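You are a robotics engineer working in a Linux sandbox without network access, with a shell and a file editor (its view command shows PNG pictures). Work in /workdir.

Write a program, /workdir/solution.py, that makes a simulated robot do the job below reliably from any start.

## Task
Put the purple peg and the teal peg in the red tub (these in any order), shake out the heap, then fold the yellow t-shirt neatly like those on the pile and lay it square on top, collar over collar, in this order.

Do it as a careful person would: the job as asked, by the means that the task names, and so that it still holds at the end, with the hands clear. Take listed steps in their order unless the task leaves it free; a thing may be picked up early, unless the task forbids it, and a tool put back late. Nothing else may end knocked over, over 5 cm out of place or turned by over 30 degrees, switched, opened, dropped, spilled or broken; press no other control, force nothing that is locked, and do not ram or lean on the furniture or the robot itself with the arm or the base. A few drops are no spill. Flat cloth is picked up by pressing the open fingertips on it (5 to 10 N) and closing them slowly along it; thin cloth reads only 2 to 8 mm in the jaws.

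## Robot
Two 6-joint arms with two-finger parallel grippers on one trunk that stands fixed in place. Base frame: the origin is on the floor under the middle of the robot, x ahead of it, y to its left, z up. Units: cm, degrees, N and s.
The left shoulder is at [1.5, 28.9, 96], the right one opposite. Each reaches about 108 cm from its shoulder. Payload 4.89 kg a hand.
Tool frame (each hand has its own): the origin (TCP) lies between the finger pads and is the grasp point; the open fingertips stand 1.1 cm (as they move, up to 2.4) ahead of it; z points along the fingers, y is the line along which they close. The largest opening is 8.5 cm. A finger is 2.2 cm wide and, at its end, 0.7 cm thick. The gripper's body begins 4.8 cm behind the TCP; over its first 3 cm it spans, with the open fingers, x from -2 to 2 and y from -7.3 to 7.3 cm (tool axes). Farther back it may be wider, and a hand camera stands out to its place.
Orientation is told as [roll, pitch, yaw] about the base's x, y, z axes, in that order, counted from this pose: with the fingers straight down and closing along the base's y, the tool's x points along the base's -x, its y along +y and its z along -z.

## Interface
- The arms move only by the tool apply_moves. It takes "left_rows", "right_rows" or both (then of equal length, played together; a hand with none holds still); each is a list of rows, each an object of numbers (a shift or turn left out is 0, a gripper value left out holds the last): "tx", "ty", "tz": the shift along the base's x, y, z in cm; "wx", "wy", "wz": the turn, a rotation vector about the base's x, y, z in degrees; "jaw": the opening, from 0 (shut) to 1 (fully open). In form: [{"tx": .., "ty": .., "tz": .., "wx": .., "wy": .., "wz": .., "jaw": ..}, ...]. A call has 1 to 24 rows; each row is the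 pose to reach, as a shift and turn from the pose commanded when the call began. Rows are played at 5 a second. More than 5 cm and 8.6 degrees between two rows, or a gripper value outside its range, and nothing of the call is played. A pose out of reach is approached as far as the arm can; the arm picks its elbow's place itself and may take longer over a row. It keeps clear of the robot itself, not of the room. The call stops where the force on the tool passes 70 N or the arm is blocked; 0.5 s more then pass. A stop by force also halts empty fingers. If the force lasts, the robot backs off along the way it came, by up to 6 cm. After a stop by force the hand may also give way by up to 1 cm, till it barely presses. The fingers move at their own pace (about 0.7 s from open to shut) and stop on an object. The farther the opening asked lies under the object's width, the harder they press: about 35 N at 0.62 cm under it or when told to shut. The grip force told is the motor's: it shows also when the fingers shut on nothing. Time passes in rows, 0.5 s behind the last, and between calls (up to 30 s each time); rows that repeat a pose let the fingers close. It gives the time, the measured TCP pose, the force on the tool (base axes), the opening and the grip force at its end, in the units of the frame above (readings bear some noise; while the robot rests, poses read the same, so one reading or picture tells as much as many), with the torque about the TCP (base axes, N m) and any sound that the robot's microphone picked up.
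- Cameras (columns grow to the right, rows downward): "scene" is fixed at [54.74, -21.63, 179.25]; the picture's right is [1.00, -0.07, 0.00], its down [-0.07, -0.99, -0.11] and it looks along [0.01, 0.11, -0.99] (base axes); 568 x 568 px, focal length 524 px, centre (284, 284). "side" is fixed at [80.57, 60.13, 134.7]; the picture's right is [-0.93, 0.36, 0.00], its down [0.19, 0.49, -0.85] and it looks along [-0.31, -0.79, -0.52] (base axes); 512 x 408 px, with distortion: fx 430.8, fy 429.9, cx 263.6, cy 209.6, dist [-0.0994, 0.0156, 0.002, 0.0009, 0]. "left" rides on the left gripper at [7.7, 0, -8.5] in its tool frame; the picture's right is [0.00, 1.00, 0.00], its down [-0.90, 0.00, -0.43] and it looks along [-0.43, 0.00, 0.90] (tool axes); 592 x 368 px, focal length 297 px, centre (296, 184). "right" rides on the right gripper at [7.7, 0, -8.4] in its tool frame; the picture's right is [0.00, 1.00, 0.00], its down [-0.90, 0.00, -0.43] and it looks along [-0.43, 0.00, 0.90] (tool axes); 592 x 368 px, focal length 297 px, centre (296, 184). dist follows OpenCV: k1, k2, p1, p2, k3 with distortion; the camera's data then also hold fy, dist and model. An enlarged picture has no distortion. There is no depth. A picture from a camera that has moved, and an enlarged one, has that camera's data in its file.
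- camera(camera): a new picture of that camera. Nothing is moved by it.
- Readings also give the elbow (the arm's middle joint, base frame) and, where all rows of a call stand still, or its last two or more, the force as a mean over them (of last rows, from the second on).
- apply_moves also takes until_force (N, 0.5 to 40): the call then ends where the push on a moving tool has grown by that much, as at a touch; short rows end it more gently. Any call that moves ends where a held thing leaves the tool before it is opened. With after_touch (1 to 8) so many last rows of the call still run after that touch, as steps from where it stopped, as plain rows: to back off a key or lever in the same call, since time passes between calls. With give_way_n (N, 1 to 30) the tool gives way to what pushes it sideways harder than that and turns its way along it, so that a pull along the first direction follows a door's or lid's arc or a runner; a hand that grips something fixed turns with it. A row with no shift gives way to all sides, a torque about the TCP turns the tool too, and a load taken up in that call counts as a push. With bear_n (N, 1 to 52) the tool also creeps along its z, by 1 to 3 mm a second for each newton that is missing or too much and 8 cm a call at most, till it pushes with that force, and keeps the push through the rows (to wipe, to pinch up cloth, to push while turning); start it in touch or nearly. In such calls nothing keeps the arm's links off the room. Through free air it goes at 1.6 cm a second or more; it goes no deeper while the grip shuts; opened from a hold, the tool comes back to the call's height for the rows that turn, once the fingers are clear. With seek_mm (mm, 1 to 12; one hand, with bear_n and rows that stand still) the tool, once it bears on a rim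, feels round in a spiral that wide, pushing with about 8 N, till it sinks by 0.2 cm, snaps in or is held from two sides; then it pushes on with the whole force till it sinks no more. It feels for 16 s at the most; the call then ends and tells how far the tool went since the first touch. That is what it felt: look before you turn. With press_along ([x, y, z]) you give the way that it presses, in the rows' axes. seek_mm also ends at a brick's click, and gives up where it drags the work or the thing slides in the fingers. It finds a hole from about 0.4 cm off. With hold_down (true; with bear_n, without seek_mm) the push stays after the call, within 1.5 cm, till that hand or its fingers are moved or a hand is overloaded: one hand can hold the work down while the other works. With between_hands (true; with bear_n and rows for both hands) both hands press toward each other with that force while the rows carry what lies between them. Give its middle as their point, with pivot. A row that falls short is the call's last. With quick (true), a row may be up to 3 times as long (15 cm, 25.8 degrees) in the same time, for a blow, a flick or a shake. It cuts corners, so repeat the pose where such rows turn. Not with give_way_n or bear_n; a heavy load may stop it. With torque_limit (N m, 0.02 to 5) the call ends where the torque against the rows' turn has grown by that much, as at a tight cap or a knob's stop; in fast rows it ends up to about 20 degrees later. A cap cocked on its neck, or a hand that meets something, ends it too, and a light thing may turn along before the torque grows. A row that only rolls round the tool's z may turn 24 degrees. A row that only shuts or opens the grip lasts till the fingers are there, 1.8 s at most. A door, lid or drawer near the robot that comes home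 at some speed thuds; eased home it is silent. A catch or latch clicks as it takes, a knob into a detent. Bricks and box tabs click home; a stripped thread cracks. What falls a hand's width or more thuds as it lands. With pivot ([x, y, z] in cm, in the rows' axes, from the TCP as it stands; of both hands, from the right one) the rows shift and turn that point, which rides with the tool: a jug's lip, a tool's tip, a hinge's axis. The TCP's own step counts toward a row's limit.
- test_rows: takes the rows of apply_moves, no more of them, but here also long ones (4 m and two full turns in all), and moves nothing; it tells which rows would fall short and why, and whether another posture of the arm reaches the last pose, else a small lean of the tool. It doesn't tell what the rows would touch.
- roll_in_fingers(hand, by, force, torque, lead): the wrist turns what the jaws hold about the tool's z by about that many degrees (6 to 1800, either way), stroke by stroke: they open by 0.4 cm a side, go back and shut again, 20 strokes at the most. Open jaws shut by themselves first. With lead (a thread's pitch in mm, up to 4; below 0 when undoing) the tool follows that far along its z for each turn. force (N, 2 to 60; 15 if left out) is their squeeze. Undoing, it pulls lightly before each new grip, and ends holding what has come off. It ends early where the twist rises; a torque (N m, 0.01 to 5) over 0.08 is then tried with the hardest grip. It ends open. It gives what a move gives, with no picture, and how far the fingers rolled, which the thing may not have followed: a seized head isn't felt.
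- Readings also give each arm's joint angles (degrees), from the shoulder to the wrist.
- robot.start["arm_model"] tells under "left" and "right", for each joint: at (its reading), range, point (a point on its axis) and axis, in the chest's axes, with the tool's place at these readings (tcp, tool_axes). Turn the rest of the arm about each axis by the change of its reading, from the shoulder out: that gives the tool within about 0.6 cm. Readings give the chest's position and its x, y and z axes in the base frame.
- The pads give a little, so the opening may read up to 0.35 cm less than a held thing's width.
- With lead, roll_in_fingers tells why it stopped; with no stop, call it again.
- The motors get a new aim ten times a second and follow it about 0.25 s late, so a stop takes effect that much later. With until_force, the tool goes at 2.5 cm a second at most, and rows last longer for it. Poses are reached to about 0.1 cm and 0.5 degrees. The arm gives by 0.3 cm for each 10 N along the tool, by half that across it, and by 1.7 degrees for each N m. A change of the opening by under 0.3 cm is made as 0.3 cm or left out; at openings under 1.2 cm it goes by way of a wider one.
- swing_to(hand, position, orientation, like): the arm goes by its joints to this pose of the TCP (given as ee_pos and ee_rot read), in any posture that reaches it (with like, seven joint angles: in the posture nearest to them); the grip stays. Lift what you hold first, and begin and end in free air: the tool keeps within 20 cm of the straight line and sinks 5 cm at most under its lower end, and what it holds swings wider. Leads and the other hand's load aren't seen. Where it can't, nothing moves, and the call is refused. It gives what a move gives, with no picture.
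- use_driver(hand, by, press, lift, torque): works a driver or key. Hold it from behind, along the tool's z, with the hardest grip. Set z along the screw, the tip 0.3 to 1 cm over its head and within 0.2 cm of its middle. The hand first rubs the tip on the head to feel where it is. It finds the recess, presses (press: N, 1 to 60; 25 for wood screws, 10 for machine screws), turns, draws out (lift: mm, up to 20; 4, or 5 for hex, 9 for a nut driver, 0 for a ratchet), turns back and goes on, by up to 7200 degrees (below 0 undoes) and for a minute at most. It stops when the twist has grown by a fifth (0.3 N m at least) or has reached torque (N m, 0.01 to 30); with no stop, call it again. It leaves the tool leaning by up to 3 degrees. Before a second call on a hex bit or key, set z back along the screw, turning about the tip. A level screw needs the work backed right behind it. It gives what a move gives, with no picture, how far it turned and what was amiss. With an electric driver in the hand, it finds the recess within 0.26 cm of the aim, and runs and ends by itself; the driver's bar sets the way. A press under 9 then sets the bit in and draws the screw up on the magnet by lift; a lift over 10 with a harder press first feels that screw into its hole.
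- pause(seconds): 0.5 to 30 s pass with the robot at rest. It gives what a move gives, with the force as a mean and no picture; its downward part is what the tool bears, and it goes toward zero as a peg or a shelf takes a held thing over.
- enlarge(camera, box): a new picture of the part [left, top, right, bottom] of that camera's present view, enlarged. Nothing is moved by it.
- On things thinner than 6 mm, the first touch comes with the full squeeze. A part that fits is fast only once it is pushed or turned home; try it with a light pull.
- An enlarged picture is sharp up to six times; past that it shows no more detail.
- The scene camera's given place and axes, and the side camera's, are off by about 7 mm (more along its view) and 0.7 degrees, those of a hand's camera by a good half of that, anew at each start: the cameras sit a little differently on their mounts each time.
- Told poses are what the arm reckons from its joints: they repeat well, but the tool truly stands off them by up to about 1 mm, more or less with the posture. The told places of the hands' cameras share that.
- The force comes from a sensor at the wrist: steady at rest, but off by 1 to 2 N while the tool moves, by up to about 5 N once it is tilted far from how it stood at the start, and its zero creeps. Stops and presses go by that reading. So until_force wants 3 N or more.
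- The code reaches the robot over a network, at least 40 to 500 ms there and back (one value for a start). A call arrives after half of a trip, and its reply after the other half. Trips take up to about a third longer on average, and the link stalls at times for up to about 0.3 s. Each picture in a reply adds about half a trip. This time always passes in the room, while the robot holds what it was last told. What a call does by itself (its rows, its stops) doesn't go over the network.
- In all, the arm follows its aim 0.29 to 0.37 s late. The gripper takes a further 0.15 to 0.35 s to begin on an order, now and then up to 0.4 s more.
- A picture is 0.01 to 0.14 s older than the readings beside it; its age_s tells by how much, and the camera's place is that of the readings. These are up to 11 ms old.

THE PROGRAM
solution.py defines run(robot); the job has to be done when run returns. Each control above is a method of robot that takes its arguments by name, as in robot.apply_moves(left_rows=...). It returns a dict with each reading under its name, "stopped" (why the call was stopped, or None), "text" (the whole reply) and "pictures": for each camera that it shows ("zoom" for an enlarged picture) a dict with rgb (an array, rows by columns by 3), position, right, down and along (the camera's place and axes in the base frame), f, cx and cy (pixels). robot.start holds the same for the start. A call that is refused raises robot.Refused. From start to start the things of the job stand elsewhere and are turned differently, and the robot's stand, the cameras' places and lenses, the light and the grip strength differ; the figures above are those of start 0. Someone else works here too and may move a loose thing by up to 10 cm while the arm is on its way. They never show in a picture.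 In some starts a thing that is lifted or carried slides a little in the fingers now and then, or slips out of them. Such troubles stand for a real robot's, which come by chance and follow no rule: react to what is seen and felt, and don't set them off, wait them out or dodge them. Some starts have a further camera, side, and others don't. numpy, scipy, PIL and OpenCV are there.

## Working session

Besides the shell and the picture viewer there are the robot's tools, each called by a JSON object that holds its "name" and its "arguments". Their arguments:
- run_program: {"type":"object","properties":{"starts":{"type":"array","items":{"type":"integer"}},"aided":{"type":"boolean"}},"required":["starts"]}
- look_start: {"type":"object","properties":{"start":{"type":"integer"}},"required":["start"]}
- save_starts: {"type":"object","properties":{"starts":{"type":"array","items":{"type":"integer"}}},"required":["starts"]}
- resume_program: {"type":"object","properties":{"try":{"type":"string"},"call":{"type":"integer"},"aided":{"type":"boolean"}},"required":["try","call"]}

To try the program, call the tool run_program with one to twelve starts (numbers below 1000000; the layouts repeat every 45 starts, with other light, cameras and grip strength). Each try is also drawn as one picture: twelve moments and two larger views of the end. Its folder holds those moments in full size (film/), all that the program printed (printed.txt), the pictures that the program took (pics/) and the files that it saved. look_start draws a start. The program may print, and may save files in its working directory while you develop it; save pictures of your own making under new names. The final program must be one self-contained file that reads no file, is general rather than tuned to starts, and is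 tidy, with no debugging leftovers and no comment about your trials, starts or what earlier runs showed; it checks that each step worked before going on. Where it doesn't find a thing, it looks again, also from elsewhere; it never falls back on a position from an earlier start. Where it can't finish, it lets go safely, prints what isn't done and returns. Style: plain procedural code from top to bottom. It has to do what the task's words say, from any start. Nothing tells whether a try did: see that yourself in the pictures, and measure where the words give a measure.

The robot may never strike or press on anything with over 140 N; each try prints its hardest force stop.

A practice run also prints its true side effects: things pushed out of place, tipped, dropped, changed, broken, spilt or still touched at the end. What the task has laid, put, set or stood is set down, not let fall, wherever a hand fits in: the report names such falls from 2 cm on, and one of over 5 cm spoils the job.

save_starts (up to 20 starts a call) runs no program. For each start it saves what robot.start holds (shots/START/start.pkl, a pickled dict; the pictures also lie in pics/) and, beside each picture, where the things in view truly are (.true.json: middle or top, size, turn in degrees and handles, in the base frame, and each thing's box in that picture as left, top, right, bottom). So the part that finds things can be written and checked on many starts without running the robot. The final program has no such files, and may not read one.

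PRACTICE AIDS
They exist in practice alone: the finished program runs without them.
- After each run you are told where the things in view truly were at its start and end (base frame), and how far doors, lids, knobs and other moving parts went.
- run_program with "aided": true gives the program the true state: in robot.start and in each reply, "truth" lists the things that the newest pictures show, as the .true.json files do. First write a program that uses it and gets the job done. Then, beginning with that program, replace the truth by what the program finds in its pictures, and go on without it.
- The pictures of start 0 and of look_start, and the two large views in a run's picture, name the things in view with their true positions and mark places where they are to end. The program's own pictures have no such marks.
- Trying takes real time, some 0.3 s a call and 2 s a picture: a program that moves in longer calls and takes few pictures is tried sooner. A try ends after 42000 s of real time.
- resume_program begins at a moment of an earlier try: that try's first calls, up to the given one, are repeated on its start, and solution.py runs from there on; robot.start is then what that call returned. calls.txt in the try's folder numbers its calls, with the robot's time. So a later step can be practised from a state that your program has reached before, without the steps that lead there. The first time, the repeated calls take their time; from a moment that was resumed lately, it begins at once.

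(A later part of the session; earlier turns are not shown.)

```bash
cd /workdir; sed -n 1,520p src/p/5_cloth.py
```

```text
# ---------------------------------------------------------------- pinching cloth

def pinch(places, across, opening, turn, follows, height, steps, lean=(0, 0)):
    """Presses each hand's open fingertips on the cloth at its place and shuts them along a direction, in so
    many steps. Each hand shifts by its follow as it shuts, and it can turn on by turn afterwards."""
    square = wrap(angle_of(across) - 90, 180)
    yaws = {hand: [yaw + twist for yaw in (square, square - 180, square + 180)
                   if abs(yaw) < 140 and abs(yaw + turn + 20 * SIDE[hand]) < 148
                   for twist in (0, -10, 10, -20, 20, -30, 30, -40, 40)] for hand in places}
    if len(places) == 1:
        travel({hand: parked(hand) for hand in HANDS if hand not in places})
    options, rows = {}, {}
    for hand, place in places.items():
        poses, costs = pitched(place, height, yaws[hand] or [square], opening, lean)
        options[hand] = poses, costs + 10 * arm_balls(hand, shifted(poses, follows[hand], 2.4))[1]
    down = choose(options)
    for hand in down:
        shut = shifted(down[hand], follows[hand], opening=0.0)
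        down[hand][:3] += finger_shortening(opening) * tool_axes(down[hand][None])[0, :, 2]
        rows[hand] = np.vstack([np.linspace(down[hand], shifted(shut, opening=1.4), steps + 1)[1:], shut])
    near_rim = map_value(state["elbow room"], list(places.values())).min() < ELBOW_ROOM
    travel({hand: shifted(down[hand], up=7.0 if near_rim else 2.4) for hand in down})
    if play(rows_through([down], 0.9), until_force=28):
        state["elbow room"] -= 1.0
        raise Missed("the fingers came down on something")
    if play(rows) or not hold_cloth(down):
        raise Missed("the fingers caught no cloth")
    hand_shots("pinch", down)  #dev


def pinch_edge(grips, across, turn=0.0, opening=EDGE_OPENING, height=0.0, lean=(0, 0)):
    """Pinches the shirt's edge at each hand's grip. The outer finger sweeps the edge toward the inner one."""
    inward = {hand: across * np.sign((state["shirt"] - grips[hand]) @ across) for hand in grips}
    pinch({hand: grips[hand] + (opening / 2 - EDGE_CLEARANCE) * inward[hand] for hand in grips}, across, opening, turn,
          {hand: EDGE_FOLLOW * opening / 2 * inward[hand] for hand in grips}, height, 4, lean)


def release(aways, opening=3.5):
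    """Opens the jaws and draws each hand off the cloth in its direction."""
    move({hand: shifted(state[hand], opening=opening) for hand in aways})
    wishes = [{hand: shifted(state[hand], share * aways[hand], up) for hand in aways} for share, up in ((1, 0.3), (1.3, 5))]
    for wish in wishes:
        for hand in wish:
            wish[hand][:2] = within_reach(hand, wish[hand][:2], max(reach_to(hand, state[hand][:2]), MAX_REACH))
    move(*with_leans(wishes), pace=2.5)


def lowered(poses, height):
    return {hand: shifted(high, up=min(state["table"] + height - high[2], 0)) for hand, high in poses.items()}


def let_go():
    """Lowers whatever the hands hold to the table, opens them and lifts them clear."""
    holding = [hand for hand in HANDS if holds(hand)]
    if any(state[hand][2] > state["table"] + 18 for hand in holding):
        for hand in HANDS:
            if hand not in holding:
                play(rows_through([{hand: shifted(state[hand], up=3)}, {hand: parked(hand)}]))
        room = np.minimum(state["room"], 16) - 0.15 * np.linalg.norm(MAP - [70, -5], axis=-1)
        state["shirt"] = MAP.reshape(-1, 2)[room.argmax()]
        across = state["shirt"] - np.mean([state[hand][:2] for hand in holding], 0)
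        over = {hand: shifted(state[hand], across) for hand in holding}
        play(rows_through(with_leans([over, lowered(over, 10)]), 3.0))
    if any(state[hand][2] > state["table"] + 3 for hand in holding):
        play(rows_through(with_leans([lowered({hand: state[hand] for hand in holding}, 2)]), 1.0), until_force=5)
    shut = [hand for hand in HANDS if state[hand][6] < 1.4]
    if shut:
        play(rows_through([{hand: shifted(state[hand], opening=4.0) for hand in shut}]))
    play(rows_through([raised({hand: state[hand] for hand in HANDS})]))


def persist(step, *arguments):
    """Runs a step that begins with a look at the shirt, and runs it again after a missed pinch."""
    for _ in range(2):
        try:
            return step(*arguments)
        except Missed as missed:
            note("MISSED", missed)  #dev
            let_go()
    return step(*arguments)


def see_shirt(height, share=0.5):
    return find_shirt(look(state["shirt"]), height, share)


# ---------------------------------------------------------------- shaking out

def find_site(footprint, reached, angles, wish):
    """The place and direction on the table at which a footprint has room and the hands reach their
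    points. All are given as (ahead, to the left); reached lists (hand, point, radius)."""
    origins = MAP[::4, ::4].reshape(-1, 2)
    origins = origins[np.linalg.norm(origins - wish, axis=1) < 30]
    best = (np.inf, None, None)
    for angle in angles:
        frame = axes_of(heading(angle))
        room = map_value(state["room"], origins[:, None] + footprint @ frame).min(1)
        cost = np.maximum(2.0 - room, 0) ** 2 + 0.04 * np.linalg.norm(origins - wish, axis=1) + abs(angle - angles[0]) / 10
        for hand, point, radius in reached:
            places = origins + point @ frame
            cost += np.maximum(reach_to(hand, places) - radius, 0) ** 2 / 30
            cost += np.maximum(ELBOW_ROOM - map_value(state["elbow room"], places), 0) ** 2 / 8
        if cost.min() < best[0]:
            best = (cost.min(), origins[cost.argmin()], frame[0])
    note("site", best[0], best[1], angle_of(best[2]))  #dev
    return best[1:]


def covering(profile):
    """Points all over a symmetric shape, given as (ahead, half width) pairs."""
    stations, halves = np.transpose(profile)
    return np.array([(ahead, share * np.interp(ahead, stations, halves))
                     for ahead in np.union1d(stations, np.arange(stations[0], stations[-1], 3))
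                     for share in np.linspace(-1, 1, 11)])


def pair(middle, axis, span, height, yaws, lean=0.0):
    """Poses for two hands that hold an edge square to the axis."""
    return {hand: pose(middle + SIDE[hand] * span / 2 * left_of(axis), height, yaws[hand], lean * axis) for hand in HANDS}


def hand_span():
    return np.linalg.norm(state["left"][:2] - state["right"][:2])


def hand_turn(places, axis):
    """By how much the line between the hands must turn to lie square to the axis."""
    return wrap(angle_of(left_of(axis)) - angle_of(places["left"][:2] - places["right"][:2]))


def draw_taut(goal):
    """Moves the hands toward a goal until the cloth between them pulls."""
    check_grip(HANDS)
    play(rows_through([goal], 0.5), until_force=3)
    check_grip(HANDS)


def hang_and_shake(middle, axis, drop, loose, widest):
    """Lifts the pinched shirt clear of the table, draws it taut between the hands and shakes it.
    Returns the hands' yaws."""
    start, span = (state["left"][:2] + state["right"][:2]) / 2, hand_span()
    turn = hand_turn(state, axis)
    loose = max(loose, span - 1)
    widest = max(widest, loose + 3)
    wishes = []
    for share, rise in ((0, 0.25), (0.15, 0.55), (0.4, 0.8), (0.7, 1)):
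        wishes.append(pair(start + share * (middle - start), heading(angle_of(axis) - (1 - share) * turn),
                           span + share * (loose - span), rise * (drop + 3),
                           {hand: state[hand][3] + share * turn for hand in HANDS}))
    yaws = {hand: state[hand][3] + turn for hand in HANDS}
    *goals, highest = with_leans(wishes + [pair(middle, axis, widest, drop + 14, yaws)])
    taut = {hand: shifted(highest[hand], up=-11) for hand in HANDS}
    inward = (loose - widest) / 2 * left_of(axis)
    move(*goals, choose({hand: leaning(shifted(taut[hand], SIDE[hand] * inward)) for hand in HANDS}))
    draw_taut(taut)
    high, = with_leans([{hand: shifted(state[hand], up=11) for hand in HANDS}])
    if play({hand: np.repeat([high[hand], state[hand]] * 2, (2, 2, 2, 4), 0) for hand in HANDS}, quick=True):
        raise Mishap("the shake was cut short")
    check_grip(HANDS)
    fixed_shots("hang")  #dev
    return yaws


def pinch_heap(points, axis):
    """Pinches a heap at the two ends of its longest span, for holding it square to the axis."""
    angle = max(range(-135, 45, 3), key=lambda each: np.ptp(points @ heading(each)))
    places = {}
    for hand in HANDS:
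        end = farthest(points, -SIDE[hand] * heading(angle))
        places[hand] = points[np.linalg.norm(points - end, axis=1) < 4].mean(0)
    note("ends", places)  #dev
    pinch(places, left_of(heading(angle)), HEAP_OPENING, hand_turn(places, axis), dict.fromkeys(HANDS, (0, 0)), 0.2, 0)


def pinch_sleeves(points, frame, axis):
    """Pinches a spread shirt by its sleeves, for holding it square to the axis."""
    upper = points[(points - frame["origin"]) @ frame["axis"] > 0.55 * frame["length"]]
    grips = {hand: farthest(upper, (-0.3, SIDE[hand]) @ axes_of(frame["axis"])) for hand in HANDS}
    note("sleeves", grips)  #dev
    pinch_edge(grips, left_of(frame["axis"]), hand_turn(grips, axis))


def shake_by_ends(frame, loose):
    """Takes the heap by its ends, or a shirt with a known frame by its sleeves, shakes it and lays it down
    sideways. The hands part by at least loose as they lift it. Returns the direction of the free edge."""
    shirt = see_shirt(0.5, 0.85)[0]
    snap("heap", shirt)  #dev
    start = SLEEVE_DROP - 3
    origin, axis = find_site(covering([(3, 10), (10, 15), (start - 8, 16.5), (start - 0.5, 16.5)]),
                             [("right", (start, -21), 98), ("right", (0, -20), 96), ("left", (0, 20), 78)],
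                             [90, 86, 82, 94], state["shirt"] - [2, 19])
    if frame:
        pinch_sleeves(cells(shirt), frame, axis)
    else:
        pinch_heap(cells(shirt), axis)
    yaws = hang_and_shake(origin + start * axis, axis, SLEEVE_DROP, loose, 44)
    move(*with_leans([pair(origin + ahead * axis, axis, hand_span() - slack, height, yaws)
                      for ahead, height, slack in ((start - 5, SLEEVE_DROP - 8, 0.5), (10, 10.5, 1), (0, 2.0, 2))]), pace=3.5)
    release(dict.fromkeys(HANDS, -0.5 * axis), 5.0)
    state["shirt"] = origin + 12 * axis
    return axis


def shake_by_hem(outward, least_area):
    """Takes the shirt, if it covers this area, by the corners of the hem that lies outward, shakes it and
    swings it out face down, with the hem toward the robot. Returns the direction of the collar."""
    shirt, views = see_shirt(0.5)
    snap("lay1", shirt); note("area", len(cells(shirt)) * CELL ** 2, least_area)  #dev
    if len(cells(shirt)) * CELL ** 2 < least_area:
        raise Mishap("the shirt is still wrapped up")
    note("print", *[print_area(shirt, views, (colour,)) for colour in ("red", "teal", "blue", "white")])  #dev
    face_up = print_area(shirt, views, ("red",)) < print_area(shirt, views, ("teal", "white")) + 1
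    corners = [farthest(cells(shirt), heading(angle_of(outward) + turn)) for turn in (38, -38)]
    along = unit(corners[0] - corners[1])
    grips = dict(zip(HANDS if face_up else HANDS[::-1], (corners[0] - 1.5 * along, corners[1] + 1.5 * along)))
    hem, axis = find_site(covering([(-2.5, 8), (-0.5, 16), (2, 17), (6, 16), (19, 15.5), (24, 19), (30, 23), (36, 23), (41, 10)]),
                          [(hand, (ahead, aside * SIDE[hand]), 97) for hand in HANDS
                           for ahead, aside in ((SWING_REACH, 14), (32, 20), (3, 15.5))],
                          [0, -4, 4, -8, 8, -12, 12, -16, 16], state["shirt"] - [20, -7])
    note("hem", corners, face_up)  #dev
    pinch_edge(grips, left_of(along), hand_turn(grips, axis))
    yaws = hang_and_shake(hem + (SWING_REACH - 26) * axis, axis, HEM_DROP, 24, 32)

    far, landed = with_leans([pair(hem + SWING_REACH * axis, axis, hand_span(), HEM_DROP + 5.5, yaws, 15),
                              pair(hem + EDGE_BITE * axis, axis, hand_span() - 1, 1.3, yaws, 20)])
    move({hand: shifted(far[hand], -26 * axis, -3) for hand in HANDS})
    rows = {}
    for hand in HANDS:
        throw = [shifted(far[hand], back * axis, up) for back, up in ((-18, -2), (-8, -1), (0, 0), (-1, -7), (-4, -14))]
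        rows[hand] = np.vstack([throw, np.linspace(throw[-1], landed[hand], 10)[1:]])
    note("swing", far, landed, [arm_balls(hand, rows[hand])[1].max() for hand in HANDS])  #dev
    if play(rows, quick=True):
        raise Mishap("the swing was cut short")
    check_grip(HANDS)
    release(dict.fromkeys(HANDS, -1.5 * axis))
    state["shirt"] = hem + 20 * axis
    return axis


def lies_flat(shirt, frame):
    """Whether the body has its full length, and its full width all the way up from the hem."""
    points, left, stations = cells(shirt) - frame["origin"], left_of(frame["axis"]), np.arange(2.5, 20, 2.5)
    widths = outline(points, left, -stations) + outline(points, -left, stations)
    note("widths", widths)  #dev
    return widths.min() > 0.63 * frame["length"] and frame["length"] > 1.2 * frame["width"]


def shake_out():
    """Shakes the shirt out until it lies flat and face down. Returns its cells and its frame."""
    frame, folded_area = None, state["pile"]["area"]
    for attempt in range(6):
        try:
            outward = persist(shake_by_ends, frame, 24 if attempt else 32)
            if attempt < FORCE_WRAP: raise Mishap("forced")  #dev
            axis = persist(shake_by_hem, outward, 0 if attempt % 3 == 2 else 1.7 * folded_area)
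            shirt, views = see_shirt(0.5)
            frame = measure_shirt(shirt, axis)
            note("frame", frame); snap("lay2", shirt)  #dev
            if attempt < FORCE_REDO: continue  #dev
            if lies_flat(shirt, frame) and print_area(shirt, views, ("teal", "white")) < 15:
                return shirt, frame
            if frame["area"] < 2.8 * folded_area:
                frame = None
        except Mishap as mishap:
            note("MISHAP", mishap)  #dev
            let_go()
            frame = None
    raise GiveUp("the shirt would not lie flat")


# ---------------------------------------------------------------- folding

def carry_over(grips, line, outward, rests):
    """Carries the edge that was pinched at the grips in an arch across a line, to rest at each hand's height."""
    wishes = []
    for angle in (35, 70, 105, 145, 180):
        wish, share = {}, angle / 180
        for hand, grip in grips.items():
            radius = max((grip - line) @ outward - EDGE_BITE, 1.0)
            beyond = (state[hand][:2] - line) @ outward
            slack = np.interp(radius, (4, 10), (-0.5, 0.6))
            aside = radius * heading(angle)[0] + (beyond - radius) * max(1 - 2 * share, 0) + slack * share
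            wish[hand] = pose(within_reach(hand, state[hand][:2] + (aside - beyond) * outward),
                              FOLD_ARCH * radius * heading(angle)[1] + rests[hand] * min(1.6 * share + 0.3, 1),
                              state[hand][3], FOLD_LEAN * share * outward)
        wishes.append(wish)
    move(*with_leans(wishes), pace=3.0)
    check_grip(grips)
    hand_shots("fold", grips)  #dev
    release(dict.fromkeys(grips, -3.0 * outward), 3.0)


def side_grips(shirt, frame, far_hand, outward):
    """Where to take a side of the shirt: its sleeve by the far hand, and by the other hand near the hem,
    where there is room."""
    points = cells(shirt)
    ahead = (points - frame["origin"]) @ frame["axis"]
    edge = np.array([farthest(points[abs(ahead - station) < 0.6], outward) for station in np.arange(2.4, 6)])
    low = edge[np.minimum(map_value(state["elbow room"], edge), ELBOW_ROOM).argmax()]
    sleeve = farthest(points[ahead > frame["length"] / 2], unit(outward + 0.3 * frame["axis"])) - 0.5 * frame["axis"]
    return {hand: sleeve if hand == far_hand else low for hand in HANDS}


def fold_side(shirt, frame, far_hand, line, outward, layers):
    """Folds what lies beyond a line in across it. Returns the shirt's cells afterwards."""
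    for attempts_left in range(4, -1, -1):
        grips = side_grips(shirt, frame, far_hand, outward)
        grips = {hand: grip for hand, grip in grips.items() if (grip - line) @ outward > 2.2}
        note("side", far_hand, grips, line, outward)  #dev
        if not grips:
            return shirt
        if not attempts_left:
            raise Mishap("a side of the shirt would not fold in")
        try:
            pinch_edge(grips, outward)
            carry_over(grips, line, outward, {hand: 1.3 + 0.5 * layers if hand == far_hand else 1.6 for hand in grips})
        except Mishap as missed:
            note("MISSED", missed)  #dev
            let_go()
        shirt = see_shirt(0.7)[0]
        snap("side", shirt)  #dev


def fold_sides(shirt, frame):
    """Folds both sides in, to the width of the pile, and the hem a little narrower so that it will not show.
    Returns the shirt's cells afterwards."""
    excess = 0.0
    for layers, hand, reach, creep in zip((1, 2), HANDS, frame["sides"], FOLD_CREEPS):
        outward = SIDE[hand] * left_of(frame["axis"])
        line = frame["origin"] + ((state["pile"]["width"] + WIDTH_MARGIN) / 2 - TAPER - excess / 2) * outward
        outward = unit(outward - (TAPER + SIDE[hand] * COLLAR_SHIFT) / frame["length"] * frame["axis"])
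        bunched = np.clip(0.15 * (frame["length"] / 2 - reach), -0.4, 0.4)
        shirt = fold_side(shirt, frame, hand, line + (creep + bunched) * outward, outward, layers)
        upper_half = -SIDE[hand] * frame["length"] * np.linspace(0.5, 0.85, 7)
        excess = np.clip(np.median(outline(cells(shirt) - line, outward, upper_half)), -1.2, 1.2)
        note("excess", bunched, excess)  #dev
    return shirt


def end_grip(shirt, frame, side, inset=2.1):
    """The point of a folded shirt's lower edge just inside its left (1) or right (-1) corner."""
    points = cells(shirt) - frame["origin"]
    corner = np.median(outline(points, side * left_of(frame["axis"]), -side * np.arange(3, 8)))
    aside = side * (corner - inset)
    reach = outline(points, -frame["axis"], [-aside])[0]
    return frame["origin"] + np.array([-reach, aside]) @ axes_of(frame["axis"])


def fold_hem_up(shirt, axis):
    """Folds the hem up toward the collar, to the length of the pile. If the collar lies too far off, the
    shirt is first drawn nearer."""
    for _ in range(3):
        strip = measure_shirt(shirt, axis)
        note("strip", strip)  #dev
        axis = strip["axis"]
        grips = {hand: end_grip(shirt, strip, SIDE[hand]) for hand in HANDS}
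        half = strip["length"] - state["pile"]["length"] - LENGTH_MARGIN
        try:
            pinch_edge(grips, axis)
        except Missed as missed:
            note("MISSED", missed)  #dev
            let_go()
            shirt = see_shirt(0.7)[0]
            continue
        nearer = max(reach_to(hand, grips[hand] + (2 * half - EDGE_BITE) * axis) for hand in HANDS) - 99
        note("nearer", nearer)  #dev
        if nearer > 2.5:
            move(*with_leans([{hand: shifted(state[hand], -back * axis, 6) for hand in HANDS} for back in (0, nearer - 2.2)]),
                 pace=2.5)
            grips = {hand: grips[hand] - nearer * axis for hand in HANDS}
        line = (grips["left"] + grips["right"]) / 2 + half * axis
        carry_over(grips, line, -unit(2 * half * axis + HEM_SHIFT * left_of(axis)), dict.fromkeys(HANDS, 2.8))
        state.update(shirt=line + 11 * axis, collar=axis)
        return
    raise Mishap("the hem would not fold up")


# ---------------------------------------------------------------- stacking

def see_folded(front_up):
    """The cells and the frame of the folded shirt on the table."""
    pictures = look(state["shirt"], 50)
    shirt = find_folded(pictures, 1.2)
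    folded = measure_shirt(shirt, state["collar"])
    note("bundle", folded); snap("bundle", shirt)  #dev
    if any(abs(folded[size] - state["pile"][size]) > 5.5 for size in ("width", "length")):
        raise GiveUp("the folded shirt has not the size of those on the pile")
    if front_up and print_area(shirt, [from_above(picture, 1.2) for picture in pictures], ("red", "white")) < 5:
        raise GiveUp("the folded shirt does not lie front up")
    return shirt, folded


def tuck_in():
    """Lays whatever sticks out at a side of the folded shirt back onto it. Returns its cells and its frame."""
    middle = state["shirt"]
    shirt, folded = see_folded(front_up=False)
    for hand in HANDS:
        outward = SIDE[hand] * left_of(state["collar"])
        line, tip = middle + (state["pile"]["width"] / 2 - 1) * outward, farthest(cells(shirt), outward)
        note("tuck", hand, (tip - line) @ outward)  #dev
        if (tip - line) @ outward > STICKING_OUT:
            pinch_edge({hand: tip}, outward)
            carry_over({hand: tip}, line, outward, {hand: 2.8})
            shirt, folded = see_folded(front_up=False)
    return shirt, folded


def turn_over():
    """Lifts the folded shirt by the corners of its last fold and lays it down front up, turned so that the
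    right one of these corners points toward the pile."""
    shirt, folded = tuck_in()
    axis, length = folded["axis"], folded["length"]
    edge, facing = find_site(covering([(-2, 10), (length + LAY_DRAG, 10)]),
                             [("left", (3, -6.5), 91), ("right", (3, 6.5), 88), ("right", (length - 4, 6.5), 88)],
                             FLIP_ANGLES, state["pile"]["middle"] + [-18, 34])
    turn = wrap(angle_of(-facing) - angle_of(axis))
    pinch_edge({hand: end_grip(shirt, folded, SIDE[hand]) for hand in HANDS}, axis, turn, FOLD_OPENING, 0.15)
    start, span = (state["left"][:2] + state["right"][:2]) / 2, hand_span() + 0.3
    yaws = {hand: state[hand][3] for hand in HANDS}
    wishes = [pair(start + ahead * axis, axis, span, height, yaws) for ahead, height in ((1, 7), (4, 17), (4, length + 4))]
    across = edge + (length + LAY_DRAG + 1) * facing - start - 4 * axis
    wishes += [pair(start + 4 * axis + share * across, heading(angle_of(axis) + share * turn), span, length + 4,
                    {hand: yaws[hand] + share * turn for hand in HANDS}, -share * LAY_LEAN) for share in (0.33, 0.67, 1)]
    wishes += [pair(edge + ahead * facing, -facing, span, height, {hand: yaws[hand] + turn for hand in HANDS}, -LAY_LEAN)
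               for ahead, height in ((length / 2 + LAY_DRAG + 1, length / 2 + 2.5), (LAY_DRAG + 4, 4), (3, 1.6))]
    goals = with_leans(wishes)
    note("flip", turn, goals[5], goals[-1])  #dev
    move(*goals[:6], pace=3.0)
    check_grip(HANDS)
    move(*goals[6:], pace=2.2)
    check_grip(HANDS)
    release(dict.fromkeys(HANDS, -2.5 * facing), 3.5)
    state.update(shirt=edge + length / 2 * facing, collar=facing)


def held_corner(grip, folded):
    """Where a grip on the last fold ends up after the pinch, as (ahead, to the left) of the shirt's middle."""
    return axes_of(folded["axis"]) @ (grip - folded["middle"]) + [FOLD_OPENING - EDGE_CLEARANCE - 0.3, 0]


def drag_path(corner, axis, goal, new_axis):
    """A way for the right hand, which holds this corner, along which the trailing shirt swings from one axis
    to the other. Returns its places, how far the shirt has turned at each, and the way that it pulls at last."""
    start, lever = state["right"][:2], corner - [DRAG_CENTRE, 0]
    first, last = [unit(lever) @ axes_of(each) for each in (axis, new_axis)]
    trail = (lever @ lever + DRAG_SPREAD ** 2) / np.linalg.norm(lever)
    ends = start - trail * first, goal - trail * last
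    pulls = np.linalg.norm(goal - start) * np.linspace(0.1, 0.8, 12)
    share = np.linspace(0, 1, 49)[:, None]
    paths = []
    for out in pulls:
        for into in pulls:
            second, third = ends[0] + out * first, ends[1] - into * last
            near = (1 - share) ** 2 * ends[0] + 2 * share * (1 - share) * second + share ** 2 * third
            far = (1 - share) ** 2 * second + 2 * share * (1 - share) * third + share ** 2 * ends[1]
            paths.append(within_reach("right", near + share * (far - near) + trail * unit(far - near), DRAG_REACH))
    paths = np.array(paths)
    headings = np.tile(first, paths.shape[:2] + (1,))
    for step in range(1, len(share)):
        headings[:, step] = unit(paths[:, step] - paths[:, step - 1] + trail * headings[:, step - 1])
    slant = np.degrees(np.arccos(np.clip((unit(np.diff(paths, axis=1)) * headings[:, 1:]).sum(-1), -1, 1)))
    miss = np.degrees(np.linalg.norm(headings[:, -1] - last, axis=1))
    reach = reach_to("right", paths).max(1)
    hook = np.maximum(slant[:, -8:].max(1) - 50, 0)
    best = ((miss ** 2 + hook ** 2) / 4 + (slant.max(1) / 15) ** 2 + slant[:, -8:].mean(1) / 10
            + np.maximum(reach - 100, 0) / 5).argmin()
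    note("path miss", miss[best], "slant", slant[best].max(), slant[best, -1], "reach", reach[best])  #dev
    return paths[best, ::2], wrap(angle_of(headings[best, ::2].T) - angle_of(first)), last


def drag_poses(places, turns, yaw, lean, floor):
    """Poses that draw the pinched corner through the places: high enough to clear the pile's edge, and at last
    down to a floor of this height. The hand's yaw and lean turn with the shirt."""
    pile, wishes = state["pile"], []
    for place, turn in zip(places, turns):
        outside = (abs(axes_of(pile["axis"]) @ (place - pile["middle"])) - [pile["length"] / 2, pile["width"] / 2]).max()
        height = min(np.interp(outside, (6, 9 + DRAG_LIFT), (pile["height"] + DRAG_LIFT, 5)),
                     floor + 1.6 + DRAG_DESCENT * np.linalg.norm(places[-1] - place))
        wishes.append({"right": pose(place, height, yaw + turn, lean @ axes_of(heading(turn)))})
    return with_leans(wishes)


def drag(poses, pace=3.0):
    """Draws the pinched corner through the poses and notes where that leaves the shirt."""
    yaw = state["right"][3]
    trouble = play(rows_through(poses, pace))
    state["collar"] = heading(angle_of(state["collar"]) + state["right"][3] - yaw)
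    state["shirt"] = state["right"][:2] + (7, 6) @ axes_of(state["collar"])
    if trouble or not hold_cloth(["right"]):
        raise Missed(trouble or "the cloth slipped out of the fingers")


def trailing_error(expected, axis):
    """By how many degrees, about the right hand, the middle of the shirt's collar half lies off its expected place."""
    travel(choose({"left": viewpoints(expected, 42, -55)}))
    points = cells(find_shirt([photograph("left")], 1.0)[0])
    seen = points[points @ axis > np.percentile(points @ axis, 99.5) - 11].mean(0)
    return wrap(angle_of(seen - state["right"][:2]) - angle_of(expected - state["right"][:2]))


def draw_onto_pile():
    """Pinches the right corner of the last fold and draws the shirt by it up onto the pile. The hand pinches
    with a lean, so that righting it raises the other corner too. Near the end the left hand looks how the
    shirt trails, and the rest of the way is bent to set it straight."""
    shirt, folded = see_folded(front_up=True)
    axis, pile = folded["axis"], state["pile"]
    for inset in np.arange(2.3, 5.5, 0.5):
        grip = end_grip(shirt, folded, -1, inset)
        corner = held_corner(grip, folded)
        goal = pile["middle"] + (corner - OVERSHOOT) @ axes_of(pile["axis"])
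        if reach_to("right", goal) < MAX_REACH:
            break
    note("inset", inset)  #dev
    turn = wrap(angle_of(pile["axis"]) - angle_of(axis))
    pinch_edge({"right": grip}, axis, turn, FOLD_OPENING, 0.15, -CORNER_PITCH * left_of(axis))
    yaw, lean = state["right"][3], (12, -DRAG_PITCH) @ axes_of(axis)
    places, turns, last = drag_path(corner, axis, goal, pile["axis"])
    to_go = np.linalg.norm(places - goal, axis=1)
    stop = max(abs(to_go - LOOK_DISTANCE).argmin(), 2)
    note("drag", corner, goal, "held", state["right"], "stop", places[stop], turns[stop], turns[-1], to_go[stop])  #dev
```

```bash
cd /workdir; sed -n 520,640p src/p/5_cloth.py
```

```text
    note("drag", corner, goal, "held", state["right"], "stop", places[stop], turns[stop], turns[-1], to_go[stop])  #dev
    drag(drag_poses(places, turns, yaw, lean, pile["height"])[:stop + 1])

    collar_half = (folded["middle"] + (folded["length"] / 2 - 5.5) * axis - places[0]) @ axes_of(heading(turns[stop]))
    error = trailing_error(places[stop] + collar_half, heading(angle_of(axis) + turns[stop]))
    wanted = (HEADING_AIM - error - 1.5 * (turns[-1] - turn)) / TURN_PER_SWERVE
    swerve = np.clip(wanted, *SWERVES)
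    note("DRAG", state["right"], "error", error, "miss", turns[-1] - turn, "swerve", swerve); snap("drag", n=1)  #dev
    shares = np.array([0.85, 0.65, 0.45, 0.33, 0.22, 0.11, 0])
    rest = np.column_stack([np.interp(-shares * to_go[stop], -to_go[stop:], each[stop:]) for each in (*places.T, turns)])
    bend = np.interp(shares, (0, 0.35, 0.7, 1), (0, 1, 1, 0))[:, None] * swerve * left_of(-last)
    cramped = np.interp(reach_to("right", places).max(), (DRAG_REACH - 2, DRAG_REACH), (0, 1))
    bend += cramped * (OVERSHOOT[0] - CRAMPED_OVERSHOOT) * (1 - shares)[:, None] * pile["axis"]
    bend += np.clip(0.7 * (wanted - swerve), -3, 0) * left_of(pile["axis"])
    way = within_reach("right", rest[:, :2] + bend, DRAG_REACH)
    drag(drag_poses(way, rest[:, 2], yaw, lean, pile["height"]), 4.9)
    note("END", state["right"])  #dev
    release({"right": 2.0 * last}, 4.0)


def see_stack():
    """The cells of the shirt on the pile. Where the top of the pile has been drawn along, its new place is noted."""
    pile, pictures = state["pile"], pile_pictures()
    shirt = find_folded(pictures, pile["height"] + 1.2)
    below = agreed([from_above(picture, pile["height"] - 1.0) for picture in pictures], "blue", 0.6)
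    for showing in patches(below & (distance_from(shirt) < 10), 10)[:1]:
        drawn = np.percentile((cells(showing) - pile["middle"]) @ pile["axis"], 0.5) + (pile["length"] + COLLAR_STAND) / 2
        pile["middle"] = pile["middle"] + min(drawn + 0.5, 0) * np.array([1, 0.4]) @ axes_of(pile["axis"])
        note("drawn", drawn)  #dev
    note("laid", measure_shirt(shirt, pile["axis"])); snap("laid", shirt)  #dev
    return shirt


def corner_pull(shirt, side):
    """The pull, back and outward, that brings the left (1) or right (-1) corner of the last fold over the pile's."""
    pile = state["pile"]
    outward = axes_of(pile["axis"]) * [[-1], [side]]
    corner = farthest((cells(shirt) - pile["middle"]) @ outward.T, heading(45))
    note("corner", side, corner)  #dev
    return np.clip([pile["length"] / 2, pile["width"] / 2] - CORNER_ROUNDING - corner, 0, LONGEST_TUG) @ outward


def tug_corner(shirt, side, pull):
    """Pinches a corner of the laid shirt's last fold and draws it out."""
    pile = state["pile"]
    laid = measure_shirt(shirt, pile["axis"])
    pinch_edge({"right": end_grip(shirt, laid, side, 2.3)}, laid["axis"], 0, FOLD_OPENING, pile["height"] + 0.35)
    held, way = state["right"], pull - PLEAT_SLACK * laid["axis"]
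    places = within_reach("right", held[:2] + np.outer((0.4, 1), way))
    drag(drag_poses(places, (0, 0), held[3], held[4:6], pile["height"]), 1.5)
    note("TUG", side, axes_of(pile["axis"]) @ pull, held, state["right"])  #dev
    release({"right": 2.0 * unit(way)}, 4.0)


def square_up():
    """Tugs the near corners of the laid shirt out over those of the pile, and checks its edges."""
    shirt = see_stack()
    for least_pull in LEAST_TUGS:
        pulls = {side: corner_pull(shirt, side) for side in SIDE.values()}
        side = max(pulls, key=lambda each: np.linalg.norm(pulls[each]))
        if np.linalg.norm(pulls[side]) < least_pull:
            break
        try:
            tug_corner(shirt, side, pulls[side])
        except Mishap as missed:
            note("MISSED", missed)  #dev
            let_go()
        shirt = see_stack()
    pile = state["pile"]
    edges = abs(np.percentile((cells(shirt) - pile["middle"]) @ axes_of(pile["axis"]).T, (0.2, 99.8), axis=0))
    misfit = abs(edges - [pile["length"] / 2, pile["width"] / 2] - PILE_ROUNDING).max()
    note("misfit", misfit, edges.ravel())  #dev
    if misfit > TOLERANCE:
        raise GiveUp("an edge of the shirt lies %.1f cm off the pile's" % misfit)


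def run(robot):
    state.clear()
    state.update(robot=robot, reply=robot.start, obstacles=[])
    variant()  #dev
    state.update({hand: measured_pose(hand, 0) for hand in HANDS})
    left_to_do = ["put the pegs in the tub", "shake out the heap", "fold the t-shirt", "lay it square on the pile"]
    try:
        pictures = survey()
        snap("survey")  #dev
        put_pegs_in_tub(pictures)
        left_to_do.pop(0)
        study_pile(pictures)
        find_shirt(pictures, 2.0)
        map_table(pictures + look(state["shirt"] - [8, 0]))
        shirt, frame = shake_out()
        left_to_do.pop(0)
        fold_hem_up(fold_sides(shirt, frame), frame["axis"])
        left_to_do.pop(0)
        persist(turn_over)
        locate_pile()
        persist(draw_onto_pile)
        square_up()
        left_to_do.pop(0)
    except (Mishap, GiveUp, robot.Refused, ValueError, IndexError) as trouble:
        note("TROUBLE", trouble, __import__("traceback").format_exc()); fixed_shots("trouble")  #dev
        let_go()
        print("Not done: %s (%s)." % (", ".join(left_to_do), trouble))
```

```bash
cd /workdir; cat src/p/2_arm.py
```

```text
# ---------------------------------------------------------------- the arms

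def pose(place, height, yaw, lean=(0, 0), opening=0.0):
    """A pose at a height over the table."""
    return np.array([place[0], place[1], state["table"] + height, yaw, lean[0], lean[1], opening], float)


def shifted(start, by=(0, 0), up=0.0, opening=None):
    moved = start + np.array([by[0], by[1], up, 0, 0, 0, 0])
    if opening is not None:
        moved[6] = opening
    return moved


def tool_axes(poses):
    zero = np.zeros(len(poses))
    lean = Rotation.from_rotvec(np.radians(np.column_stack([poses[:, 5], -poses[:, 4], zero])))
    roll = Rotation.from_rotvec(np.radians(np.column_stack([zero, zero, poses[:, 3]])))
    return (lean * roll).as_matrix() @ FINGERS_DOWN


def finger_shortening(opening):
    """How far the fingertips draw back as the jaws open."""
    return 5.7 - np.sqrt(5.7 ** 2 - (opening / 2 - 0.5) ** 2)


def turned_pose(tips, turn, near_yaw, opening):
    """The pose of a hand that is turned so from pointing straight down."""
    fingers = turn.apply([0, 0, -1])
    lean = unit(fingers[:2]) * np.degrees(np.arccos(np.clip(-fingers[2], -1, 1)))
    roll = Rotation.from_rotvec(np.radians([lean[1], -lean[0], 0])).inv() * turn
    return np.array([*tips, near_yaw + wrap(np.degrees(roll.as_rotvec()[2]) - near_yaw), *lean, opening])


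def measured_pose(hand, near_yaw):
    reply = state["reply"]
    turn = Rotation.from_euler("xyz", reply[hand + "_ee_rot"], degrees=True)
    tips = reply[hand + "_ee_pos"] + turn.apply([0, 0, -FINGER_LENGTH])
    return turned_pose(tips, turn, near_yaw, min(reply[hand + "_width"], FULL_OPENING))


def arm_balls(hand, poses):
    """For each pose: the middles of the balls that cover the arm, and by how many cm it is
    out of reach or too near the table and the things on it."""
    axes = tool_axes(poses)
    fingers = axes[:, :, 2]
    flange = poses[:, :3] - TOOL_LENGTH * fingers - ARM_FOOT[hand]
    distance = np.maximum(np.hypot(flange[:, 0], flange[:, 1]), WRIST_OFFSET)
    bearing = np.arctan2(flange[:, 1], flange[:, 0]) + SIDE[hand] * np.arcsin(WRIST_OFFSET / distance)
    normal = np.column_stack([-np.sin(bearing), np.cos(bearing), 0 * bearing])
    inward = -SIDE[hand] * normal
    link = unit(np.cross(fingers, normal))
    wrist = flange - WRIST_LINK * link - WRIST_OFFSET * inward
    stretch = np.linalg.norm(wrist, axis=1, keepdims=True)
    along = (UPPER_ARM ** 2 - FOREARM ** 2 + stretch ** 2) / (2 * stretch)
    elbow = unit(wrist) * along + np.cross(unit(wrist), normal) * np.sqrt(np.maximum(UPPER_ARM ** 2 - along ** 2, 0))
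    knuckle = axes[:, :, 1] * (2.0 + 0.32 * poses[:, 6:])
    parts = np.stack([elbow, wrist - elbow, inward, link, fingers, axes[:, :, 0], knuckle], 1)
    balls = ARM_FOOT[hand] + BALLS[:, :7] @ parts

    roll = np.arctan2((axes[:, :, 1] * link).sum(1), (axes[:, :, 1] * np.cross(link, fingers)).sum(1))
    strain = np.maximum(stretch[:, 0] - MAX_STRETCH, 0) * 3 + np.maximum(np.degrees(abs(roll)) - MAX_ROLL, 0)
    low = balls[:, LOW_BALLS]
    gap = np.full(low.shape[:2], 99.0)
    for height, distances in state["obstacles"]:
        above = np.maximum(low[..., 2] - state["table"] - height, 0)
        gap = np.minimum(gap, np.hypot(np.maximum(map_value(distances, low), 0), above))
    return balls, strain + np.maximum(BALLS[LOW_BALLS, 7] + 0.6 - gap, 0).max(1)


def reach_to(hand, places):
    return np.linalg.norm(places - ARM_FOOT[hand][:2], axis=-1)


def within_reach(hand, places, radius=MAX_REACH):
    """The places, drawn toward the arm's foot where they lie too far from it."""
    foot = ARM_FOOT[hand][:2]
    return foot + (places - foot) * np.minimum(radius / reach_to(hand, places), 1)[..., None]


def overlap(balls, other_balls):
    """By how many cm the two arms come too near each other."""
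    gaps = np.linalg.norm(balls[:, :, None] - other_balls[:, None], axis=-1) - BALLS[:, 7, None] - BALLS[:, 7]
    return np.maximum(-gaps.min((1, 2)), 0)


def choose(options):
    """From each hand's (poses, costs), the cheapest poses that are in reach and clear."""
    wanted = list(options)
    options = {hand: options.get(hand, (state[hand][None], np.zeros(1))) for hand in HANDS}
    balls, costs, strains, best = {}, {}, {}, {}
    for hand, (poses, cost) in options.items():
        balls[hand], strains[hand] = arm_balls(hand, poses)
        costs[hand] = cost + 40 * strains[hand]
        best[hand] = costs[hand].argmin()
    for weight in (0.3, 1, 4, 30):
        if not overlap(*[balls[hand][best[hand]][None] for hand in HANDS])[0]:
            break
        for hand, other in (HANDS, HANDS[::-1]):
            few = np.argsort(costs[hand])[:250]
            best[hand] = few[(costs[hand][few] + weight * overlap(balls[hand][few], balls[other][best[other]][None])).argmin()]
    tight(options, balls, strains, best)  #dev
    return {hand: options[hand][0][best[hand]] for hand in wanted}


def leaning(wish, before=None):
    """Options for choose: the wished pose with any lean, the nearer the wish and the pose before the cheaper."""
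    steps = np.arange(-70, 71, 5.0)
    poses = np.tile(wish, (len(steps) ** 2, 1))
    poses[:, 4:6] += np.stack(np.meshgrid(steps, steps), -1).reshape(-1, 2)
    poses = poses[np.hypot(poses[:, 4], poses[:, 5]) <= 75]
    cost = ((poses[:, 4:6] - wish[4:6]) ** 2).sum(1) / 400
    if before is not None:
        cost += ((poses[:, 4:6] - before[4:6]) ** 2).sum(1) / 600
    return poses, cost


def pitched(place, height, yaws, opening, lean=(0, 0)):
    """Options for choose: poses with both fingertips at a height, the nearer the wished lean the cheaper."""
    poses = np.array([pose(place + 0.6 * np.sin(np.radians(2 * pitch)) * heading(yaw),
                           height + 1.1 * abs(np.sin(np.radians(pitch))), yaw, pitch * heading(yaw), opening)
                      for yaw in yaws for pitch in range(-44, 61, 4)])
    return poses, ((poses[:, 4:6] - lean) ** 2).sum(1) / 400 + (wrap(poses[:, 3] - yaws[0], 180) / 15) ** 2 + abs(poses[:, 3]) / 1e4


def with_leans(wishes):
    """A run of wished poses, each given the lean that keeps it in reach and clear."""
    goals, before = [], state
    for wish in wishes:
        before = choose({hand: leaning(wish[hand], before.get(hand)) for hand in wish})
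        goals.append(before)
    return goals


def tcp_and_turn(poses):
    axes = tool_axes(poses)
    return poses[:, :3] - FINGER_LENGTH * axes[:, :, 2], Rotation.from_matrix(axes)


def rows_through(goals, pace=4.5):
    """Each hand's poses, one for each row, on straight legs through the goals."""
    now = {hand: state[hand] for hand in HANDS if any(hand in goal for goal in goals)}
    rows = {hand: [] for hand in now}
    for goal in goals:
        count = 1
        for hand in goal:
            places, turns = tcp_and_turn(np.linspace(now[hand], goal[hand], 9))
            step = np.linalg.norm(np.diff(places, axis=0), axis=1).max() / pace
            turn = np.degrees((turns[1:] * turns[:-1].inv()).magnitude()).max() / 8.2
            count = max(count, int(np.ceil(8 * max(step, turn))))
        for hand in now:
            leg = np.linspace(now[hand], goal.get(hand, now[hand]), count + 1)[1:]
            leg[:, 6] = leg[-1, 6]
            rows[hand] += list(leg)
            now[hand] = leg[-1]
    return {hand: np.array(poses) for hand, poses in rows.items()}


def play(rows, **options):
    """Plays the rows. Returns why they ended early, or None."""
    for first in range(0, len(next(iter(rows.values()))), 24):
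        arguments = {}
        for hand in rows:
            poses = np.vstack([state[hand], rows[hand][first:first + 24]])
            places, turns = tcp_and_turn(poses)
            steps = np.hstack([places[1:] - places[0], np.degrees((turns[1:] * turns[0].inv()).as_rotvec())])
            arguments[hand + "_rows"] = [dict(zip(("tx", "ty", "tz", "wx", "wy", "wz"), step)) for step in steps.tolist()]
            for row, was, opening in zip(arguments[hand + "_rows"], poses[:, 6], poses[1:, 6]):
                if opening != was:
                    row["jaw"] = float(opening / FULL_OPENING)
            state[hand] = poses[-1]
        reply = state["reply"] = state["robot"].apply_moves(**arguments, **options)
        brief(reply, len(poses) - 1, options)  #dev
        reached = {hand: measured_pose(hand, state[hand][3]) for hand in rows}
        trouble = reply["stopped"]
        if not trouble and any(np.linalg.norm(reached[hand][:3] - state[hand][:3]) > 1.5 for hand in rows):
            trouble = "a hand fell short of its goal"
        if trouble:
            for hand in rows:
                gripping = state[hand][6] < 1.4 and reached[hand][6] < 2.4
                state[hand] = shifted(reached[hand], opening=state[hand][6] if gripping else None)
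            return trouble
    return None


def move(*goals, pace=4.5):
    trouble = play(rows_through(goals, pace))
    if trouble:
        raise Mishap(trouble)


def tightness(rows):
    """The worst want of reach or room along the rows, in cm."""
    shapes = [arm_balls(hand, rows.get(hand, state[hand][None])) for hand in HANDS]
    return (overlap(shapes[0][0], shapes[1][0]) + shapes[0][1] + shapes[1][1]).max()


def parked(hand):
    return np.array([52, 36 * SIDE[hand], state["table"] + 38, 0, 0, 0, state[hand][6]])


def raised(poses):
    """The poses lifted to the height at which hands cross the table."""
    return choose({hand: leaning(shifted(low, up=max(state["table"] + CRUISE - low[2], 0))) for hand, low in poses.items()})


def travel(goal):
    """Takes hands up, across the table and down to the goal, by a way that keeps the arms apart."""
    start, above = raised({hand: state[hand] for hand in goal}), raised(goal)
    ways = [[above]]
    for hand in goal:
        aside = shifted(start[hand], (0, 12 * SIDE[hand]))
        ways += [[{hand: above[hand]}, above], [{hand: aside}, above], [{**above, hand: parked(hand)}, above]]
    ways.append([{hand: parked(hand) for hand in goal}, above])
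    ways = [distinct([start, *way, goal]) for way in ways]
    if ways[0]:
        move(*min(ways, key=lambda way: round(tightness(rows_through(way)), 1) + 0.01 * len(way)))


def distinct(goals):
    """The goals without those that change nothing."""
    now, kept = {hand: state[hand] for hand in HANDS}, []
    for goal in goals:
        if any(abs(goal[hand] - now[hand]).max() > 0.01 for hand in goal):
            kept.append(goal)
            now.update(goal)
    return kept


def feel(above, depth):
    """Lowers the shut right hand from a pose until it touches. Returns the height of what it touched."""
    travel({"left": parked("left"), "right": above})
    if not play(rows_through([{"right": shifted(above, up=-depth)}], 2.0), until_force=4):
        raise GiveUp("nothing was felt where a top was seen")
    touched = state["right"][2] - 0.7 * np.sin(np.radians(np.hypot(*above[4:6])))
    move({"right": above})
    return touched


def holds(hand):
    return state[hand][6] < 1.4 and state["reply"][hand + "_width"] > HELD_WIDTH


def hold_cloth(hands):
    return all(holds(hand) and state["reply"][hand + "_width"] < THICKEST_CLOTH for hand in hands)


def check_grip(hands):
    if not hold_cloth(hands):
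        raise Mishap("the cloth slipped out of the fingers")
```

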